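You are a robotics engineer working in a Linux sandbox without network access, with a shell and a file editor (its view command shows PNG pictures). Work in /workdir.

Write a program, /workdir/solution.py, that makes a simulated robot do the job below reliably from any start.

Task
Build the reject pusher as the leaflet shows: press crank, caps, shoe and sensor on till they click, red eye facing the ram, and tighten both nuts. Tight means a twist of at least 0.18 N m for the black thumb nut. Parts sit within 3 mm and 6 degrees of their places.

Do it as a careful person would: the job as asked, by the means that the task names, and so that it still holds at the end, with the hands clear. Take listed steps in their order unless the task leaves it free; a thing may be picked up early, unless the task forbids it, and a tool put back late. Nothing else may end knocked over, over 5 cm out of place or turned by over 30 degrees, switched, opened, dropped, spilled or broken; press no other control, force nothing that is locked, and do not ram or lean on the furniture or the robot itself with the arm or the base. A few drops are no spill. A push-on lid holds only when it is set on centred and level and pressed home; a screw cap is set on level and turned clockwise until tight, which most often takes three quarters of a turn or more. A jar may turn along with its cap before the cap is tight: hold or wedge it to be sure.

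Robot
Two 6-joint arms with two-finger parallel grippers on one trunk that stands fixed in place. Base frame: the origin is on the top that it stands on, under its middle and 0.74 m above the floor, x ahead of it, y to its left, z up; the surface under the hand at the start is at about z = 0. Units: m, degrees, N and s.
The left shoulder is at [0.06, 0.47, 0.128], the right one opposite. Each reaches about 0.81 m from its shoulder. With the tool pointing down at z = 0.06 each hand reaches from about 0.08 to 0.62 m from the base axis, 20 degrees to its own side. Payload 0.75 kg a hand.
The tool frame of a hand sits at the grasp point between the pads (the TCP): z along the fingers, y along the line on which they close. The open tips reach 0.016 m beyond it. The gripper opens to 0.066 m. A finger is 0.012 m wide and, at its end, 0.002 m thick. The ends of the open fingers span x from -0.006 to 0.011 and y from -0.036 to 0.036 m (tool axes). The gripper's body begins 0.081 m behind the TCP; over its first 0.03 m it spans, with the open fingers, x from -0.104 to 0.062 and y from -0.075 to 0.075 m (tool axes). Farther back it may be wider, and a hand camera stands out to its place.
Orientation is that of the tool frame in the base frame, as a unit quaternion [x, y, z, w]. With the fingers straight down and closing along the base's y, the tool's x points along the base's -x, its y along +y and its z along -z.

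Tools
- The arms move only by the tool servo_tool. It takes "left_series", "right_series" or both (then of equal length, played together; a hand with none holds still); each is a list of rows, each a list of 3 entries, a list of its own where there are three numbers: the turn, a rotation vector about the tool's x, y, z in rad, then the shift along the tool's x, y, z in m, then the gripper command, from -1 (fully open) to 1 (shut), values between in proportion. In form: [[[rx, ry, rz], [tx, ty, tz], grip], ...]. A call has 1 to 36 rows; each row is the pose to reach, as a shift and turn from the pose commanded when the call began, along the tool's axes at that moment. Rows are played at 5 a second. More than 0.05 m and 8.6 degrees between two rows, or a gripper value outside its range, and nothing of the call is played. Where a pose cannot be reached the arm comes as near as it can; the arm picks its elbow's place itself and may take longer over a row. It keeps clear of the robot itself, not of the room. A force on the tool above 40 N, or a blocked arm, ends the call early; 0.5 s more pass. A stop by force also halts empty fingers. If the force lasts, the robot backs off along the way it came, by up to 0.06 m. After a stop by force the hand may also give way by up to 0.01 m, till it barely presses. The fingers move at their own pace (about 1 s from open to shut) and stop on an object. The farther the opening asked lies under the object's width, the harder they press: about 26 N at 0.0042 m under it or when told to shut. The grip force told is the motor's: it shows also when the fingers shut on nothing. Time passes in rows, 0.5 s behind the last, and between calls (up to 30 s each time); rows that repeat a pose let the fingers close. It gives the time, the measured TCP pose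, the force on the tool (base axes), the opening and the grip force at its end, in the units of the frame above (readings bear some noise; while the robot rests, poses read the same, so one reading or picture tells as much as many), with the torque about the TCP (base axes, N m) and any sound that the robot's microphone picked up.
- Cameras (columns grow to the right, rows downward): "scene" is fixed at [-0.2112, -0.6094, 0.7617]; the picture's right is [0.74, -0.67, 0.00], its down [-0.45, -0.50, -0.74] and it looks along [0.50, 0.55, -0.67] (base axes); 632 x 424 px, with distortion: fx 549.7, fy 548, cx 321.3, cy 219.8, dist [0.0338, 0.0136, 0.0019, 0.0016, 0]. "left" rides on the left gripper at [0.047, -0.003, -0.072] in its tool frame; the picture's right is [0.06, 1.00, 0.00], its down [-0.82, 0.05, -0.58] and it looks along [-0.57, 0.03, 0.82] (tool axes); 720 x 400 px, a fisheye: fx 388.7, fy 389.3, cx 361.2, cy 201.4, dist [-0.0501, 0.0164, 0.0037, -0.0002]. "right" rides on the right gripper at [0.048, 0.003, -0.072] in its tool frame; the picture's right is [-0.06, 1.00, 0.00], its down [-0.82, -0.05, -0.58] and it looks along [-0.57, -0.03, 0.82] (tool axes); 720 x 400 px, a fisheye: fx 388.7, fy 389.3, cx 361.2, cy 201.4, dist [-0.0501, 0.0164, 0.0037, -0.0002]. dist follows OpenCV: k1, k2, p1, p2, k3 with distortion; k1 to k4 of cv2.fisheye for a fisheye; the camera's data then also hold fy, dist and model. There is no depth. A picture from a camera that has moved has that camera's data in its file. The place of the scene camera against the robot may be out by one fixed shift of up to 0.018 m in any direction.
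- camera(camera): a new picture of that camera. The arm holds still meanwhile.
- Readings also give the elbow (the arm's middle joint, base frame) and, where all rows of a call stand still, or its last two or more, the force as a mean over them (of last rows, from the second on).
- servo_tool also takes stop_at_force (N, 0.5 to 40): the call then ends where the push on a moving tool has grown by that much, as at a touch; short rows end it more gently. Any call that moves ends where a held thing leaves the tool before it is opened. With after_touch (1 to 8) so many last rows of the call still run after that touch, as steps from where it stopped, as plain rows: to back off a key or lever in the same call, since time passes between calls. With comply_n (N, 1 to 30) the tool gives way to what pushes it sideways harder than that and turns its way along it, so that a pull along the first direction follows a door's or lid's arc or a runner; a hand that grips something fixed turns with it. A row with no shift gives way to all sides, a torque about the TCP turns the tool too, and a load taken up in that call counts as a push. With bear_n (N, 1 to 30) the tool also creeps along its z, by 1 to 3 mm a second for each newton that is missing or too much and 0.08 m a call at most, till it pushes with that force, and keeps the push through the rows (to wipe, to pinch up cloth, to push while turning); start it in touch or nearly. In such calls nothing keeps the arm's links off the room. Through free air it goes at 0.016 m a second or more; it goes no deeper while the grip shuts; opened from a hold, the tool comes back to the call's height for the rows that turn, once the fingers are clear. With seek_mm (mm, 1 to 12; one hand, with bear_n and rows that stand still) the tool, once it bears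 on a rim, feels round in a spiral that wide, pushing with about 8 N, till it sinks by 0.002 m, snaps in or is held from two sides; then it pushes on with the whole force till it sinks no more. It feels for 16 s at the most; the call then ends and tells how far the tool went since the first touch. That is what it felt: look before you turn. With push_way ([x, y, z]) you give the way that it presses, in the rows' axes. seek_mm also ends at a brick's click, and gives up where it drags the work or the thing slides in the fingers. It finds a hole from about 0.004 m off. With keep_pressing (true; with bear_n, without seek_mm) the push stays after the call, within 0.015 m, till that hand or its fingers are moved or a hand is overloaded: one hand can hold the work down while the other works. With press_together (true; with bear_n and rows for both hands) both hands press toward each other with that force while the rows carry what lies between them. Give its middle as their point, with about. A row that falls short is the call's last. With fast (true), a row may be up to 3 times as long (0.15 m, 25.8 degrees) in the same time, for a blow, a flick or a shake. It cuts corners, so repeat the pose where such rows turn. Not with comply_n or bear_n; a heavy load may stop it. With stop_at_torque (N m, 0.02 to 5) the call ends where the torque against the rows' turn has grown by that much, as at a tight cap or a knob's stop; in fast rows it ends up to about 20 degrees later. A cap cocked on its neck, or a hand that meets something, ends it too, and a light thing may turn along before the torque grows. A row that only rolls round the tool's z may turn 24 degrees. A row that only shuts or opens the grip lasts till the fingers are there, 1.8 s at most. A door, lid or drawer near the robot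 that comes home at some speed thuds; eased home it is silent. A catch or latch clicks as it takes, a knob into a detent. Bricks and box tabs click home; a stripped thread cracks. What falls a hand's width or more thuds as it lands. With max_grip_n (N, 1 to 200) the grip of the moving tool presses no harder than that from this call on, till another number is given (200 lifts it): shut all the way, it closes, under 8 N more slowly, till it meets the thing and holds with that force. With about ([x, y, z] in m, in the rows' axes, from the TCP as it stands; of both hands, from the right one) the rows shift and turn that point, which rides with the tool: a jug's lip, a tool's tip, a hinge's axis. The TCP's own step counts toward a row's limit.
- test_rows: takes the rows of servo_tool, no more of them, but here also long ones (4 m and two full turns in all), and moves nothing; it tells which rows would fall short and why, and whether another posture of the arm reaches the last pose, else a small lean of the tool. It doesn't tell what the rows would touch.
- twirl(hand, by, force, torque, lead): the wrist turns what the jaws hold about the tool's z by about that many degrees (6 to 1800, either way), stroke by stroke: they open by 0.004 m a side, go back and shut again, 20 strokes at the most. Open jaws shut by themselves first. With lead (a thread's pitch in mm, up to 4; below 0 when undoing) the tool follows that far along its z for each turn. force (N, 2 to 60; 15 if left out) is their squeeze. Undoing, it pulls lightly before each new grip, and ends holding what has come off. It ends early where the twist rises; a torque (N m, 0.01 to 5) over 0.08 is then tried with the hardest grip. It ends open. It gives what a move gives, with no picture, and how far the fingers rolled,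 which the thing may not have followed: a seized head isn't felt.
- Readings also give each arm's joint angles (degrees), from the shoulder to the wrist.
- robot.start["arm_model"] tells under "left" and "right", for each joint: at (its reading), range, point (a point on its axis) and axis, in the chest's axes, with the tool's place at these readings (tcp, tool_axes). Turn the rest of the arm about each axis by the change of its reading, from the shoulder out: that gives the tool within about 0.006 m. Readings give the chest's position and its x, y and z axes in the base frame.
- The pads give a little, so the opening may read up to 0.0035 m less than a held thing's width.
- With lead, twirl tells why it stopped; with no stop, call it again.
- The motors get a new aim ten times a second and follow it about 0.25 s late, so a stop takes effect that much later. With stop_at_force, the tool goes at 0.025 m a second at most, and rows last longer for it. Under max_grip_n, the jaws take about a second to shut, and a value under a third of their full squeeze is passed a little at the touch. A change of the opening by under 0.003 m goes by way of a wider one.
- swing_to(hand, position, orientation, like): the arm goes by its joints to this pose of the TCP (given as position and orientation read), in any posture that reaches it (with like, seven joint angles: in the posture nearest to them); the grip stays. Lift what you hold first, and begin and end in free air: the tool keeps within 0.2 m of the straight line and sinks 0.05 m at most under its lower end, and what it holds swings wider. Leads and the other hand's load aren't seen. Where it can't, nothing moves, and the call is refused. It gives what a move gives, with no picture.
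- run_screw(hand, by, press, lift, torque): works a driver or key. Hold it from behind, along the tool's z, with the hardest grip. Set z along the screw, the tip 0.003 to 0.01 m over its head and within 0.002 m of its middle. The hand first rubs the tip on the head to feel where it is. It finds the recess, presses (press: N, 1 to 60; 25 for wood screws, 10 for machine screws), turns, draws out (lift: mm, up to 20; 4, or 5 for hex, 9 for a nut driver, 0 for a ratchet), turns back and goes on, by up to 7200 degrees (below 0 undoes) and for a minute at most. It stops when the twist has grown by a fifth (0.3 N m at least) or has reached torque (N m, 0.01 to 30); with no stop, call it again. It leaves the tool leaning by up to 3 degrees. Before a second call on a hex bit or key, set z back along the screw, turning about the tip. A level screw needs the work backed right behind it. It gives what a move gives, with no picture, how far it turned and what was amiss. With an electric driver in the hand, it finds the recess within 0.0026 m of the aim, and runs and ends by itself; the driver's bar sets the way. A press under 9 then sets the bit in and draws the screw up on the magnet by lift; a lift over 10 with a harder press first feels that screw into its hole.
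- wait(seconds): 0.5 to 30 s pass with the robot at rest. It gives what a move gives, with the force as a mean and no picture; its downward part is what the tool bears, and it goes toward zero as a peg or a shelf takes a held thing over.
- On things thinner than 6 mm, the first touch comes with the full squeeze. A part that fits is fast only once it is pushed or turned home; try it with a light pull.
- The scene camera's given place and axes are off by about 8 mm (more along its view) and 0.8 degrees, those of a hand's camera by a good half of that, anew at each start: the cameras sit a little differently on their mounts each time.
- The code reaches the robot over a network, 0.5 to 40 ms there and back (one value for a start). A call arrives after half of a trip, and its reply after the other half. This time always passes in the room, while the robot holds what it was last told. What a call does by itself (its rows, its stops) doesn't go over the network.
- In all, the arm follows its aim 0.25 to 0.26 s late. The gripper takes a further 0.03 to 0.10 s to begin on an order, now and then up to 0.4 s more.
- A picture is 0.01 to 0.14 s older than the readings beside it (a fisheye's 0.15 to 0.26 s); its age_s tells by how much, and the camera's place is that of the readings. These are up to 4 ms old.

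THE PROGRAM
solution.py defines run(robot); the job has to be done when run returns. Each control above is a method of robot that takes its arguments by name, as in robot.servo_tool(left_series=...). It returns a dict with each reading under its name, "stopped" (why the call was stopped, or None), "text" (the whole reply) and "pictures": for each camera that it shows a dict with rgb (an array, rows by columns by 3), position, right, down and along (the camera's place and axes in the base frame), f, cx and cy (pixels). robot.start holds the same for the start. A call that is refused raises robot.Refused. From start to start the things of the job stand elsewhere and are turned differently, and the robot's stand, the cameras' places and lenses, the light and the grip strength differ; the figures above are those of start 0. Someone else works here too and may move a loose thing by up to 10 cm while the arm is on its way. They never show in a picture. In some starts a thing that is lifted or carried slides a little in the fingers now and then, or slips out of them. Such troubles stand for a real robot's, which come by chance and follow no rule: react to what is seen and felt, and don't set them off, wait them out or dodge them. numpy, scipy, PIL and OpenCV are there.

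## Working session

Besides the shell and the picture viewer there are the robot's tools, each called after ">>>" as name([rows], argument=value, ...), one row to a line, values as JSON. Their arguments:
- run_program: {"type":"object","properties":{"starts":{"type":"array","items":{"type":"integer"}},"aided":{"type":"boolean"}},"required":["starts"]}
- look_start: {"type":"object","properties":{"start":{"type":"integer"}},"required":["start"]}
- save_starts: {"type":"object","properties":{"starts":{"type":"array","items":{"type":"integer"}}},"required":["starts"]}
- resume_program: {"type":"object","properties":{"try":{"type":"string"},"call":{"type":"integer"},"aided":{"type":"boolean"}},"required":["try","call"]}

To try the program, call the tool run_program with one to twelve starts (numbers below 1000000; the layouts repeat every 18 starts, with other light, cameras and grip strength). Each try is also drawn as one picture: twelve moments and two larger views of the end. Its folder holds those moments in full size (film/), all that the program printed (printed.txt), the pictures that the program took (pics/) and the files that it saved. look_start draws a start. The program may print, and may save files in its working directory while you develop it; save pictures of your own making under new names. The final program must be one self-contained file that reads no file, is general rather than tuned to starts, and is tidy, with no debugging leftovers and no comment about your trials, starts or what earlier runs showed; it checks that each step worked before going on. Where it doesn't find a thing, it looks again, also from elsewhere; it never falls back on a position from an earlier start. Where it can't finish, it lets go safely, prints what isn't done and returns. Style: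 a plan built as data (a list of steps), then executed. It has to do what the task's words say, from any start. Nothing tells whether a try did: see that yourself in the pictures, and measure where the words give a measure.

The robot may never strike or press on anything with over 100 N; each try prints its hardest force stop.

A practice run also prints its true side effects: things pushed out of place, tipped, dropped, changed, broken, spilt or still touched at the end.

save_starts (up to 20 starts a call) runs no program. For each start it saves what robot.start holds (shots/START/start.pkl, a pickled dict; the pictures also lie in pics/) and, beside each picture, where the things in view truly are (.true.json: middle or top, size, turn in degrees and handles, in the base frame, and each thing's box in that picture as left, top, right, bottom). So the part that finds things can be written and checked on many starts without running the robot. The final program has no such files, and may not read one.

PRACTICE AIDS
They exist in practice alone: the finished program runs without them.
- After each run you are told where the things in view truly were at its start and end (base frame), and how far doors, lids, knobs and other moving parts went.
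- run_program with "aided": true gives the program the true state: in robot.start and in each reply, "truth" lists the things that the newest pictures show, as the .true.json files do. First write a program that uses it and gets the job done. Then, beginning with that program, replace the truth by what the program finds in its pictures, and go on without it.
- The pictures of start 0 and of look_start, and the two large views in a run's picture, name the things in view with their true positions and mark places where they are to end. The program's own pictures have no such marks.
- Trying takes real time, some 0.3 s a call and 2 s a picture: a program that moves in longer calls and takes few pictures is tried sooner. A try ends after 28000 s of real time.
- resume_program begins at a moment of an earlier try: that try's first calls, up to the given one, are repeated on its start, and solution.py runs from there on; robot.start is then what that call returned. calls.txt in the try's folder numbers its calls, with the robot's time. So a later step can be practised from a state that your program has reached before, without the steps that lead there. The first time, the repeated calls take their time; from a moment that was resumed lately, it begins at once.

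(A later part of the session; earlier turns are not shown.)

```bash
cd /workdir; ls; wc -l src/*.py *.py
```

```text
base_poses.pkl
dev.py
dev0.py
devlib.py
exp1.py
exp2.py
exp3.py
exp4.py
kin0.py
lib0.py
m_base.py
m_fing.py
m_kin.py
m_parts.py
m_parts2.py
mont.py
pics
rec.py
runs
shots
show_truth.py
solution.py
src
start0
t.py
v
   83 src/10_head.py
  107 src/20_shapes.py
   67 src/30_models.py
  231 src/40_view.py
  171 src/50_arm.py
   36 dev.py
   75 dev0.py
    9 devlib.py
   31 exp1.py
  101 exp2.py
   18 exp3.py
   17 exp4.py
   40 kin0.py
   35 lib0.py
   24 m_base.py
   22 m_fing.py
   22 m_kin.py
   33 m_parts.py
   40 m_parts2.py
   13 mont.py
   16 rec.py
    9 show_truth.py
  685 solution.py
   10 t.py
 1895 total
```

```bash
cd /workdir; cat src/10_head.py src/20_shapes.py src/30_models.py
```

```text
"""Builds the reject pusher as its leaflet shows.

The hand cameras find the base and the parts by fitting edge models of them. Each part is
picked up (stood up or passed to the other hand first where need be), lined up with its seat
by sight, pressed or screwed home, and checked. PLAN, near the end, lists the steps.
Lengths are in metres and angles in radians, except in the drawings of the parts (mm).
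"""
from dataclasses import dataclass, field
from functools import cache, cached_property
from itertools import product

import cv2
import numpy as np
from numpy.linalg import norm
from scipy.optimize import least_squares
from scipy.spatial.transform import Rotation

MM = 0.001
DEG = np.pi / 180
X, Y, Z = np.eye(3)


# ---------------------------------------------------------------- poses (4 x 4 matrices)

def pose(axes=np.eye(3), origin=(0, 0, 0)):
    result = np.eye(4)
    result[:3, :3], result[:3, 3] = axes, origin
    return result


def shift(vector):
    return pose(origin=vector)


def turn(vector):
    return pose(cv2.Rodrigues(np.asarray(vector, float))[0])


def inverse(p):
    return pose(p[:3, :3].T, -p[:3, :3].T @ p[:3, 3])


def carry(p, points):
    return np.asarray(points) @ p[:3, :3].T + p[:3, 3]


def twist(six):
    """The pose of a rotation vector followed by a position."""
    return shift(six[3:]) @ turn(six[:3])


def untwist(p):
    return np.r_[Rotation.from_matrix(p[:3, :3]).as_rotvec(), p[:3, 3]]


def unit(v):
    return v / (norm(v, axis=-1, keepdims=True) + 1e-12)


def turned(p, vector, about=None):
    """p turned about one of the outer frame's directions, through its origin or a given point."""
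    about = p[:3, 3] if about is None else about
    return shift(about) @ turn(vector) @ shift(-about) @ p


def swing(a, b):
    """The shortest rotation vector that takes direction a to direction b."""
    axis = np.cross(a, b)
    return unit(axis) * np.arctan2(norm(axis), np.dot(a, b))


def heading(v):
    return np.arctan2(v[1], v[0])


def wrap(angle):
    return (angle + np.pi) % (2 * np.pi) - np.pi


def ramp(value, zero, one):
    return np.clip((value - zero) / (one - zero), 0, 1)


# ---------------------------------------------------------------- edge models

def circle(x, y, radius, corners=32):
    angles = np.arange(corners) * 2 * np.pi / corners
    return np.c_[x + radius * np.cos(angles), y + radius * np.sin(angles)]


def oblong(x0, x1, y0, y1):
    (x0, x1), (y0, y1) = sorted([x0, x1]), sorted([y0, y1])
    return np.array([[x0, y0], [x1, y0], [x1, y1], [x0, y1]], float)


def ring(outline, height):
    return np.c_[outline, np.full(len(outline), height)]


@dataclass
class Prism:
    """An anticlockwise outline raised from one height to another (mm)."""
    outline: np.ndarray
    low: float
    high: float
    paint: str
    holes: tuple = ()
    top: np.ndarray = None  # the upper outline, where it tapers
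    pieces: tuple = ()      # its convex pieces, where the outline is not convex
    bevel: float = 0.0      # the radius to which its square edges are rounded
    foot: bool = True       # whether its lower rim shows as an edge
    crown: bool = True      # whether its upper rim does

    def walls(self, outline, stride=1):
        """The lower and the upper corners, and the normal of the wall that follows each."""
        lower = ring(outline, self.low)[::stride]
        upper = ring(outline if self.top is None else self.top, self.high)[::stride]
        return lower, upper, unit(np.cross(np.roll(lower, -1, 0) - lower, upper - lower))

    def edges(self, spacing):
        """Rows of point, direction, the normals of both faces, and whether the edge is rounded."""
        rows = []

        def add(a, b, first, second, rounded=False):
            count = max(1, int(norm(b - a) / spacing + 0.43))
            for share in (np.arange(count) + 0.5) / count:
                rows.append(np.r_[(a + share * (b - a)) * MM, unit(b - a), first, second, rounded])

        lower, upper, normals = self.walls(self.outline)
        for k in range(len(lower)):
            add(lower[k], upper[k], normals[k - 1], normals[k], len(lower) > 8)
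            if self.crown:
                add(upper[k - 1], upper[k], normals[k - 1], Z)
            if self.foot:
                add(lower[k - 1], lower[k], normals[k - 1], -Z)
        for hole in self.holes:
            lower, upper = ring(hole, self.low), ring(hole, self.high)
            for k in range(len(hole)):
                if self.crown:
                    add(upper[k - 1], upper[k], Z, Z)
                if self.foot:
                    add(lower[k], lower[k - 1], -Z, -Z)
        return np.array(rows)

    def hulls(self):
        """Each convex piece as planes (normal, distance)."""
        for piece in self.pieces or [self.outline]:
            lower, _, normals = self.walls(piece, max(1, len(piece) // 16))
            walls = np.c_[normals, np.sum(lower * normals, 1) * MM]
            yield np.vstack([walls, [0, 0, 1, self.high * MM], [0, 0, -1, -self.low * MM]])


class Shape:
    """A rigid thing made of prisms."""

    def __init__(self, *prisms, spacing=2.0):
        self.prisms = prisms
        self.paint = prisms[0].paint
        rows = [prism.edges(spacing) for prism in prisms]
        self.paints = np.concatenate([[p.paint] * len(r) for p, r in zip(prisms, rows)])
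        self.owners = np.concatenate([[k] * len(r) for k, r in enumerate(rows)])
        rows = np.vstack(rows)
        self.points, self.ways, self.first, self.second = np.split(rows[:, :12], 4, 1)
        self.rounded = rows[:, 12] > 0
        self.rims = np.all(self.first == self.second, 1)
        square = np.abs(np.sum(self.first * self.second, 1)) < 0.1
        self.bevels = np.array([prism.bevel * MM for prism in prisms])[self.owners] * square
        hulls = [hull for prism in prisms for hull in prism.hulls()]
        self.planes = np.vstack(hulls)
        self.starts = np.cumsum([0] + [len(hull) for hull in hulls[:-1]])
        self.least, self.most = self.points.min(0), self.points.max(0)
        self.middle = (self.least + self.most) / 2
        self.radius = norm(self.points - self.middle, axis=1).max()

    def hides(self, eye, points):
        """Which points lie behind the shape as seen from the eye (all in its own frame)."""
        rays = points - eye
        room = self.planes[:, 3] - 0.1 * MM - self.planes[:, :3] @ eye
        rate = rays @ self.planes[:, :3].T + 1e-12
        at = room / rate
        enter = np.maximum.reduceat(np.where(rate < 0, at, 0), self.starts, 1)
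        leave = np.minimum.reduceat(np.where(rate > 0, at, np.inf), self.starts, 1)
        return np.any((enter < leave) & (enter < 1), 1)

    def gap(self, points):
        """About how far the points lie outside the shape (in its own frame)."""
        outside = points @ self.planes[:, :3].T - self.planes[:, 3]
        return np.maximum.reduceat(outside, self.starts, 1).min(1)


# ---------------------------------------------------------------- drawings (mm)

def dee(x, radius, flat):
    return np.maximum(circle(x, 0, radius, 16), [-np.inf, -flat])


def cheek(x0, x1, y0, y1, high):
    """A white block beside the ram, with a lead-in on its inner side."""
    outline = oblong(x0, x1, y0, y1)
    return (Prism(outline, 15.3, high - 2.5, 'white', crown=False),
            Prism(outline, high - 2.5, high, 'white', top=oblong(x0, x1, y0 + np.sign(y0) * 1.8, y1), foot=False))


BASE = Shape(
    Prism(oblong(-140, 140, -60, 60), 4.8, 15.3, 'plate', bevel=1),
    Prism(oblong(-27.6, 100.25, -12.35, 12.35), 15.3, 29.15, 'white'),
    Prism(oblong(-105.95, -60.15, -16, 16), 15.3, 36.5, 'steel', bevel=1.5),
    Prism(dee(-75, 3.85, 2.7), 36.5, 48.5, 'steel', foot=False),
    Prism(oblong(-33.2, -6.55, 30.9, 51.4), 15.3, 27.55, 'black', holes=(oblong(-30.2, -9.55, 33.9, 48.4),)),
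    *[prism for side in (-1, 1) for prism in (
        *cheek(-7.85, 8.25, 12.7 * side, 20.1 * side, 40.4),
        *cheek(47.3, 77.45, 12.7 * side, 45.15 * side, 49.9),
        Prism(circle(62.45, 31.05 * side, 2.9, 16), 49.9, 68, 'steel', foot=False))],
    spacing=2.5)
SENSOR = Shape(Prism(oblong(-10, 10, -7, 7), 0, 31.8, 'blue', bevel=1),
               Prism(circle(5, 0, 1.7, 12), 31.8, 32.8, 'yellow'), spacing=1)
CRANK = Shape(Prism(circle(0, 0, 30, 128), 0, 12, 'pink', holes=(dee(0, 4.1, 2.6),)),
              Prism(circle(0, 20, 3.95, 16), 12, 27.7, 'steel'), spacing=1.5)
RAM = Shape(Prism(oblong(-67, 67, -12.05, 12.05), 0, 19.8, 'green', bevel=1.1),
            Prism(circle(-55, 0, 3.95, 16), 19.8, 35.8, 'steel'),
            Prism(oblong(49.1, 59.1, -5, 5), 19.8, 35.9, 'green', bevel=1, foot=False), spacing=1.2)
BRIDGE = Shape(Prism(oblong(-15.05, 15.05, -45, 45), 0, 10, 'white', bevel=0.5,
                     holes=(circle(0, -31, 3.5), circle(0, 31, 3.5))), spacing=1.2)
NUT = Shape(Prism(circle(0, 0, 13, 12), 5.1, 15.2, 'black', holes=(circle(0, 0, 3.1, 12),)),
            Prism(circle(0, 0, 7.3, 12), 0, 5.1, 'steel', holes=(circle(0, 0, 3.1, 12),), crown=False), spacing=1)
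LINK = Shape(Prism(oblong(-50, 50, -9, 9), 0, 8, 'purple', bevel=0.5,
                   holes=(circle(-40, 0, 4.5), circle(40, 0, 4.5))), spacing=1.2)
CAP = Shape(Prism(circle(0, 0, 9, 48), 0, 12.4, 'yellow', holes=(circle(0, 0, 4.1, 24),), crown=False),
            Prism(circle(0, 0, 9, 48), 12, 13, 'yellow', bevel=0.7, foot=False), spacing=1)
SHOE_OUTLINE = np.array([(-19, -26), (19, -26), (19, -21), (4.15, 0), (19, 21), (19, 26), (-19, 26)])
SHOE = Shape(Prism(SHOE_OUTLINE, 0, 20, 'pink', holes=(oblong(-12.25, -1.75, -5.25, 5.25),),
                   pieces=(SHOE_OUTLINE[:4], SHOE_OUTLINE[3:], oblong(-19, 4.15, -26, 26))), spacing=1.2)
BOARD = Shape(Prism(oblong(-105, 105, -85, 85), 0, 8, 'wood'), spacing=5)


@cache
def fingers(gap):
    """The tapering ends of both fingers in the tool frame, at an opening in mm."""
    return Shape(*[Prism(oblong(-17.8, 18.1, side * (gap / 2 + 4.65), side * (gap / 2 + 23)), -30.5, 16.1, 'black',
                         top=oblong(-0.9, 9.1, side * gap / 2, side * (gap / 2 + 1.6)), foot=False)
                   for side in (-1, 1)], spacing=1.5)


@cache
def knuckles(gap):
    return Shape(*[Prism(oblong(-wide, wide, side * (gap / 2 + 4.65), side * (gap / 2 + 24)), low, high, 'black',
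                         top=oblong(-slim, slim, side * (gap / 2 + 4.65), side * (gap / 2 + 24)))
                   for side in (-1, 1) for wide, slim, low, high in ((27, 20, -40, -30.5), (27, 27, -81, -40))],
                 spacing=6)


PALM = Shape(Prism(oblong(-27, 27, -75, 75), -111, -81, 'black'),
             Prism(oblong(27, 62, -12, 12), -90, -72, 'black', top=oblong(27, 52, -12, 12)),
             Prism(oblong(-108, -27, -28, 28), -140, -83, 'black', top=oblong(-100, -27, -28, 28)),
             Prism(oblong(-38, 38, -38, 38), -240, -111, 'black'), spacing=12)
```

```bash
cd /workdir; cat src/40_view.py
```

```text
# ---------------------------------------------------------------- pictures

HUES = {'pink': 350, 'green': 88, 'blue': 217, 'purple': 266}


def likeness(rgb, paint):
    """How much the colours look like a paint; a step of 1 is a plain border."""
    red, green, blue = rgb[..., 0], rgb[..., 1], rgb[..., 2]
    top = np.maximum(np.maximum(red, green), blue) + 12
    if paint in HUES:
        a, b = (red - (green + blue) / 2) / top, (green - blue) * 0.866 / top
        c, s = float(np.cos(HUES[paint] * DEG)), float(np.sin(HUES[paint] * DEG))
        return np.clip((a * c + b * s - 1.3 * np.abs(b * c - a * s)) * 3, 0, 2)
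    if paint == 'yellow':
        return np.clip((np.minimum(red, green) - blue - 0.7 * np.abs(0.9 * red - green)) / top * 4 - 0.8,
                       -0.8, 2)
    light = np.log(red + green + blue + 30) * 3
    return light if paint == 'white' else -light


class View:
    """A picture with its lens, the camera's pose, and the pixels that the fingers block."""

    def __init__(self, picture, place=None, gains=1.0):
        self.rgb = (picture['rgb'] * gains).astype(np.float32)
        self.size = np.array(self.rgb.shape[1::-1])
        self.focal = np.array([picture['f'], picture.get('fy', picture['f'])])
        self.centre = np.array([picture['cx'], picture['cy']])
        self.lens = picture['dist']
        told = pose(np.array([picture['right'], picture['down'], picture['along']]).T, picture['position'])
        self.place = twist(untwist(told)) if place is None else place
        self.blocked = np.zeros(self.rgb.shape[:2], bool)
        self.maps = {}

    def bend(self, angle):
        k, square = self.lens, angle * angle
        return angle * (1 + square * (k[0] + square * (k[1] + square * (k[2] + square * k[3]))))

    def pixels(self, points):
        """Where points of the camera's frame show."""
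        off = np.hypot(points[..., 0], points[..., 1]) + 1e-12
        scale = self.bend(np.minimum(np.arctan2(off, points[..., 2]), 1.6)) / off
        return points[..., :2] * scale[..., None] * self.focal + self.centre

    def rays(self, pixels):
        """The directions of pixels in the camera's frame."""
        flat = (np.asarray(pixels, float) - self.centre) / self.focal
        bent = norm(flat, axis=-1, keepdims=True) + 1e-12
        angles = np.linspace(0, 1.6, 400)
        angle = np.interp(bent, self.bend(angles), angles)
        return np.concatenate([flat / bent * np.sin(angle), np.cos(angle)], -1)

    def project(self, points):
        return self.pixels(carry(inverse(self.place), points))

    def ground(self, pixels, height):
        """Where the rays of pixels come down to a height."""
        rays = self.rays(pixels) @ self.place[:3, :3].T
        return self.place[:3, 3] + rays * (height - self.place[2, 3]) / np.minimum(rays[..., 2:], -0.02)

    def block(self, solids):
        """Leaves out the pixels that these solids cover."""
        covered = np.zeros(self.blocked.shape, np.uint8)
        for shape, at in solids:
            pixels = np.rint(self.project(carry(at, shape.points))).astype(np.int32)
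            for owner in range(len(shape.prisms)):
                cv2.fillConvexPoly(covered, cv2.convexHull(pixels[shape.owners == owner]), 1)
        self.blocked = cv2.dilate(covered, np.ones((7, 7))) > 0

    def shows(self, pixels, margin=3):
        inside = np.all((pixels >= margin) & (pixels < self.size - 1 - margin), -1)
        return inside & ~self.read(self.blocked, pixels)

    def read(self, image, pixels):
        at = np.clip(np.rint(pixels).astype(int), 0, self.size - 1)
        return image[at[..., 1], at[..., 0]]

    @cached_property
    def smooth(self):
        return cv2.GaussianBlur(self.rgb, (0, 0), 0.8)

    def like(self, paint):
        if paint not in self.maps:
            self.maps[paint] = likeness(self.smooth, paint)
        return self.maps[paint]


def sample(image, pixels):
    return cv2.remap(image, pixels.astype(np.float32), None, cv2.INTER_LINEAR,
                     borderMode=cv2.BORDER_REPLICATE)


# ---------------------------------------------------------------- fitting models to pictures

class Trace:
    """The edge points of a shape at a pose that one view should show."""

    def __init__(self, shape, at, view, others=()):
        self.view, self.lens_from_world = view, inverse(view.place)
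        seen_as = self.lens_from_world @ at
        eye = inverse(seen_as)[:3, 3]
        toward = unit(eye - shape.points)
        first, second = np.sum(toward * shape.first, 1), np.sum(toward * shape.second, 1)
        outline = (first > 0) != (second > 0)
        crease = ~shape.rounded & (np.minimum(first, second) > 0.12)
        chosen = np.flatnonzero(outline | crease)
        chosen = chosen[~shape.hides(eye, shape.points[chosen])]
        self.whole = len(chosen)
        chosen = chosen[view.shows(view.pixels(carry(seen_as, shape.points[chosen])))]
        for other, other_at in others:
            into = inverse(other_at) @ at
            chosen = chosen[~other.hides(carry(into, eye), carry(into, shape.points[chosen]))]
        self.chosen, self.paints = chosen, shape.paints[chosen]
        self.outline, self.rims = outline[chosen], shape.rims[chosen]
        corner = shape.first[chosen] + shape.second[chosen]
        grazed = unit(np.cross(toward[chosen], shape.ways[chosen]))
        grazed = np.where(self.outline[:, None], grazed * np.sign(np.sum(grazed * corner, 1))[:, None], unit(corner))
        self.points = shape.points[chosen] + shape.bevels[chosen, None] * (grazed - corner)
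        self.pixels = view.pixels(carry(seen_as, self.points))

        def image_of(ways):
            return view.pixels(carry(seen_as, self.points + 0.1 * MM * ways[chosen])) - self.pixels

        self.along = unit(image_of(shape.ways))
        self.out = self.along[:, ::-1] * [1, -1]
        inward = self.outline & (np.sum(self.out * image_of(shape.first + shape.second), 1) < 0)
        self.out[inward] *= -1

    def search(self, reach):
        """Finds up to four borders across each point: their offsets and their strengths."""
        steps = np.arange(-reach - 3, reach + 4)
        line = self.pixels[:, None] + steps[:, None] * self.out[:, None]
        colours = sum(sample(self.view.smooth, line + side * self.along[:, None]) for side in (-1.5, 0, 1.5)) / 3
        slope = norm(colours[:, 2:] - colours[:, :-2], axis=2)
        before, here, after = slope[:, 1:-3], slope[:, 2:-2], slope[:, 3:-1]
        strength = here ** 2 / (here ** 2 + (7 + 0.04 * colours[:, 3:-3].mean(2)) ** 2)
        for paint in set(self.paints) - {'steel'}:
            rows = self.paints == paint
            like = likeness(colours[rows], paint)
            inner, outer = (like[:, :-6] + like[:, 1:-5]) / 2, (like[:, 6:] + like[:, 5:-1]) / 2
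            if paint in HUES or paint == 'yellow':
                border = ramp(inner - outer, 0.05, 0.4) * ramp(inner, 0.1, 0.4)
                fold = ramp(np.minimum(inner, outer), 0.15, 0.5)
            else:
                border = np.maximum(ramp(inner - outer, 0, 0.3), 0.25)
                fold = ramp(np.abs(inner - outer), 4, 1.5)
            darker = ramp((colours[rows, 1:-5] - colours[rows, 5:-1]).sum(2), 0, 20)
            strength[rows] *= np.where(self.rims[rows, None], darker,
                                       np.where(self.outline[rows, None], border, 0.7 * fold))
        strength *= (here >= before) & (here > after)
        exact = steps[3:-3] + np.clip((before - after) / np.minimum(2 * (before + after - 2 * here), -1e-6), -.5, .5)
        best = np.argsort(-strength, 1)[:, :4]
        self.offsets = np.take_along_axis(exact, best, 1)
        self.strengths = np.take_along_axis(strength, best, 1)
        return self

    def compare(self, at, width):
        """For the shape at another pose: each point's miss (pixels), weight and Jacobian."""
        seen_as = self.lens_from_world @ at
        probes = carry(seen_as, self.points[:, None] + np.vstack([np.zeros(3), np.eye(3) * 1e-5]))
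        across = np.sum((self.view.pixels(probes) - self.pixels[:, None]) * self.out[:, None], 2)
        pull = (across[:, 1:] - across[:, :1]) / 1e-5
        misses = self.offsets - across[:, :1]
        weights = self.strengths / (1 + (misses / width) ** 2) ** 2
        rows, best = np.arange(len(pull)), weights.argmax(1)
        return misses[rows, best], weights[rows, best], np.c_[np.cross(self.points, pull), pull]


@dataclass
class Fit:
    at: np.ndarray
    score: float = 0.0      # how well the edges in view were met, 0 to 1
    share: float = 0.0      # the share of the edges that was in view
    count: int = 0
    firmness: np.ndarray = field(default_factory=lambda: np.zeros((6, 6)))


def leeway(angle, length):
    """The firmness of a belief that may be out by these degrees and mm (one value or three each)."""
    return np.diag(1 / np.r_[np.ones(3) * angle * DEG, np.ones(3) * length * MM] ** 2)


def fit(shape, start, views, firmness, reach=8, others=(), belief=None):
    """The pose near start at which the shape's edges meet those of the views best."""
    at, belief = start, start if belief is None else belief
    for span in [reach] + [r for r in (12, 6) if r < reach * 0.8] + [3]:
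        traces = [Trace(shape, at, view, others) for view in views]
        whole = sum(trace.whole for trace in traces)
        traces = [trace.search(span) for trace in traces if len(trace.points)]
        count = sum(len(trace.points) for trace in traces)
        if count < 8:
            return Fit(start)
        for width in np.geomspace(span * 0.7, max(1.2, span * 0.2), 4):
            miss, weight, rate = map(np.concatenate, zip(*[trace.compare(at, width) for trace in traces]))
            pulled = rate.T * weight / max(1, width * 0.6) ** 2
            step = np.linalg.solve(pulled @ rate + firmness,
                                   pulled @ miss + firmness @ untwist(inverse(at) @ belief))
            at = at @ twist(step)
    worth = np.concatenate([np.where(trace.outline | trace.rims, 1, 0.4) for trace in traces])
    return Fit(at, float(np.minimum(weight, worth).sum() / worth.sum()), count / whole, count, pulled @ rate)


def hunt(shape, guesses, view, span, others=(), keep=3):
    """Slides the outlines of the guessed poses over the picture; gives the poses that sit best."""
    stride = 2 if span < 25 else 3
    moves = np.array(list(product(range(-span, span + 1, stride), repeat=2)))
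    slopes, found = {}, []
    for guess in guesses:
        trace = Trace(shape, guess, view, others)
        usable = np.flatnonzero(trace.outline & (trace.paints != 'steel'))
        usable = usable[::len(usable) // 160 + 1]
        total = np.zeros(len(moves))
        for paint in set(trace.paints[usable]):
            if paint not in slopes:
                soft = cv2.GaussianBlur(view.like(paint), (0, 0), 1.0)
                slope = np.dstack(np.gradient(soft)[::-1]) * ~view.blocked[..., None]
                slope /= norm(slope, axis=2, keepdims=True) + 0.12
                slopes[paint] = cv2.GaussianBlur(slope, (0, 0), 1.2)
                slopes[paint][[0, -1]] = slopes[paint][:, [0, -1]] = 0
            rows = usable[trace.paints[usable] == paint]
            met = view.read(slopes[paint], trace.pixels[rows] + moves[:, None])
            total += np.sum(np.maximum(-np.einsum('mpk,pk->mp', met, trace.out[rows]), 0) ** 2, 1)
        if len(usable) > 5:
            middle = trace.pixels[usable].mean(0)
            rays = view.rays([middle, middle + moves[total.argmax()]]) @ view.place[:3, :3].T
            distance = np.median(norm(carry(guess, trace.points) - view.place[:3, 3], axis=1))
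            halfway = turned(guess, swing(*rays) / 2, view.place[:3, 3])
            found.append((total.max() / (len(usable) + 20), shift((rays[1] - rays[0]) * distance / 2) @ halfway))
    return [at for _, at in sorted(found, key=lambda item: -item[0])[:keep]]
```

```bash
cd /workdir; cat src/50_arm.py
```

```text
# ---------------------------------------------------------------- the arms

OPEN = 0.066
ELBOW, FOREARM, WRIST = np.array([0.05955, 0, 0.3]), 0.3, 0.1997
JOINT_AXES = (Z, Y, Y, Z, Y, Z)
JOINT_LINKS = (0 * Z, ELBOW, FOREARM * Z, 0 * Z, 0 * Z, WRIST * Z)
JOINT_RANGES = np.array([[-150, -60, 22, -80, 12, -168], [150, 64, 165, 80, 121, 168]]) * DEG
STIFFNESS = np.array([160, 250, 320, 50, 100, 15])              # N m per radian
SLACK = np.array([0.15, 0.35, 0.48, 0.11, 0.25, 0.17]) * DEG    # how far friction holds a joint back
SAG = np.array([0, 0, 0.42, 0, 0, 0]) * DEG                     # how far weight pulls it
SHOULDER_SLACK, SHOULDER_SAG = 1.7 * DEG, 2.8 * DEG             # more of both for each metre of reach


class Setback(Exception):
    """A step went wrong, and may be tried again."""


class Arm:
    """One arm. Its poses are true ones: the readings, mended by the joint offsets found by sight."""

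    def __init__(self, robot, side):
        self.robot, self.side = robot, side
        self.sign = 1 if side == 'left' else -1
        self.shoulder = np.array([0.06, 0.47 * self.sign, 0.128])
        self.mount = pose(Rotation.from_euler('ZYZ', [176.56 * self.sign, 35.09, -90.03], True).as_matrix(),
                          [0.0475, -0.0028 * self.sign, -0.07205])
        self.offsets = np.zeros(6)
        self.slack, self.sag = SLACK.copy(), SAG.copy()
        self.grip = -1.0
        self.gains = np.ones(3)
        self.note(robot.start)
        self.command = self.joints

    def note(self, reply):
        self.reply = reply
        self.joints = self.solve(pose(Rotation.from_quat(self.reading('orientation')).as_matrix(),
                                      self.reading('position')))
        return reply

    def reading(self, name):
        return self.reply[f'{self.side}_{name}']

    def frames(self, joints):
        """Each joint's frame, and last that of the tool."""
        frames = [shift(self.shoulder)]
        for axis, link, angle in zip(JOINT_AXES, JOINT_LINKS, joints):
            frames.append(frames[-1] @ turn(axis * angle) @ shift(link))
        return frames

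    def forward(self, joints):
        return self.frames(joints)[-1]

    def solve(self, tool):
        wrist = tool[:3, 3] - tool[:3, 2] * WRIST - self.shoulder
        upper, kink = norm(ELBOW), np.arctan2(ELBOW[0], ELBOW[2])
        bend = np.arccos(np.clip((wrist @ wrist - upper ** 2 - FOREARM ** 2) / (2 * upper * FOREARM), -1, 1))
        lean = (np.arctan2(norm(wrist[:2]), wrist[2])
                - np.arctan2(FOREARM * np.sin(bend), upper + FOREARM * np.cos(bend)))
        hand = turn(-Y * (lean + bend)) @ turn(-Z * heading(wrist)) @ tool
        return np.array([heading(wrist), lean - kink, bend + kink, heading(hand[:2, 2]),
                         np.arccos(np.clip(hand[2, 2], -1, 1)), np.arctan2(hand[2, 1], -hand[2, 0])])

    def rates(self):
        """How the tool turns and shifts with each joint (6 x 6)."""
        *frames, tool = self.frames(self.joints + self.offsets)
        axes = np.array([frame[:3, :3] @ axis for frame, axis in zip(frames, JOINT_AXES)])
        return np.c_[axes, np.cross(axes, tool[:3, 3] - np.array(frames)[:, :3, 3])].T

    @property
    def tool(self):
        return self.forward(self.joints + self.offsets)

    def reset(self, tool):
        """Swings to a pose in free air, which leaves no doubt about what is commanded."""
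        self.command = self.solve(tool) - self.offsets
        aim = self.forward(self.command)
        self.note(self.robot.swing_to(hand=self.side, position=aim[:3, 3].tolist(),
                                      orientation=Rotation.from_matrix(aim[:3, :3]).as_quat().tolist(),
                                      like=self.reading('joint angles')))

    def lead(self, joints, ways):
        """How far the command has to be ahead of joints that move these ways (-1 to 1 each)."""
        lead = ways * self.slack - self.sag
        reach = norm((self.frames(joints)[3][:3, 3] - self.shoulder)[:2])
        lead[1] += (ways[1] * SHOULDER_SLACK - SHOULDER_SAG) * reach
        return lead

    def play(self, commands, **options):
        """Sends commanded joint angles as rows. Gives the words of the replies."""
        steps, text = [self.command], ''
        for command in commands:
            change = untwist(inverse(self.forward(steps[-1])) @ self.forward(command))
            count = int(max(norm(change[:3]) / (8 * DEG), norm(change[3:]) / 0.046)) + 1
            steps += list(np.linspace(steps[-1], command, count + 1)[1:])
        for first in range(1, len(steps), 36):
            back = inverse(self.forward(self.command))
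            rows = [untwist(back @ self.forward(step)).round(7).tolist() for step in steps[first:first + 36]]
            self.note(self.robot.servo_tool(
                **{f'{self.side}_series': [[row[:3], row[3:], self.grip] for row in rows]}, **options))
            self.command = steps[first + len(rows) - 1]
            text += self.reply['text']
            if self.reply['stopped'] or 'out of reach' in text:
                self.command = self.joints
                raise Setback(f'the {self.side} arm was held up')
        return text

    def follow(self, path, free=True, rest=2):
        """Moves through true joint angles. In free air, learns from where the joints come to rest."""
        before = self.joints
        ways, commands = np.zeros(6), []
        for joints in np.array(path) - self.offsets:
            ways = np.clip(ways + (joints - before) / (0.1 * SLACK), -1, 1)
            commands.append(joints + self.lead(joints, ways))
            before = joints
        text = self.play(commands + commands[-1:] * rest)
        if free:
            short = np.clip(before - self.joints, -0.5 * DEG, 0.5 * DEG) * (np.abs(ways) > 0.9)
            self.sag -= 0.25 * short
            self.slack = np.clip(self.slack + 0.15 * ways * short, 0.3 * SLACK, 2 * SLACK)
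        return text

    def line(self, start, goal, pace):
        """Joint angles along a straight line that starts and ends gently."""
        change = untwist(inverse(start) @ goal)
        count = int(1.5 * max(norm(change[:3]) / (6 * DEG), norm(change[3:]) / pace)) + 1
        return [self.solve(start @ twist(change * share)) for share in eased(count)]

    def glide(self, goal, pace=0.012, free=True):
        return self.follow(self.line(self.tool, goal, pace), free)

    def settle(self, goal, across=1 * MM, up=1 * MM, point=0 * Z, tries=8):
        """Moves to a pose and mends it till a point of the tool is that near its place."""
        for _ in range(tries):
            miss = carry(goal, point) - carry(self.tool, point)
            askew = norm(untwist(inverse(goal) @ self.tool)[:3])
            if norm(miss[..., :2], axis=-1).max() < across and np.abs(miss[..., 2]).max() < up and askew < 0.8 * DEG:
                break
            self.glide(goal)

    def push(self, force):
        """Bears straight down with about that force on what the tool already touches."""
        rates = self.rates()
        ways = np.clip(np.linalg.solve(rates, np.r_[0 * Z, -Z]) * 5, -1, 1) * (force > 0)
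        full = self.joints + self.lead(self.joints, ways) + rates[3:].T @ (-force * Z) / STIFFNESS
        return self.play(list(np.linspace(self.command, full, 4)[1:]) + [full] * 2)

    @property
    def gap(self):
        return self.reading('gripper_width')

    def set_fingers(self, gap, **options):
        self.grip = float(np.clip(1 - 2 * gap / OPEN, -1, 1))
        return self.play([self.command] * 2, **options)

    def hand(self, tool, gap):
        """The solids of the hand at a pose and an opening."""
        gap = round(gap / MM)
        return [(fingers(gap), tool), (knuckles(gap), tool), (PALM, tool)]

    def look(self):
        picture = self.robot.camera(camera=self.side)['pictures'][self.side]
        view = View(picture, self.tool @ self.mount, self.gains)
        view.block(self.hand(self.tool, self.gap)[:2])
        return view


def eased(count):
    shares = np.arange(1, count + 1) / count
    return shares * shares * (3 - 2 * shares)
```

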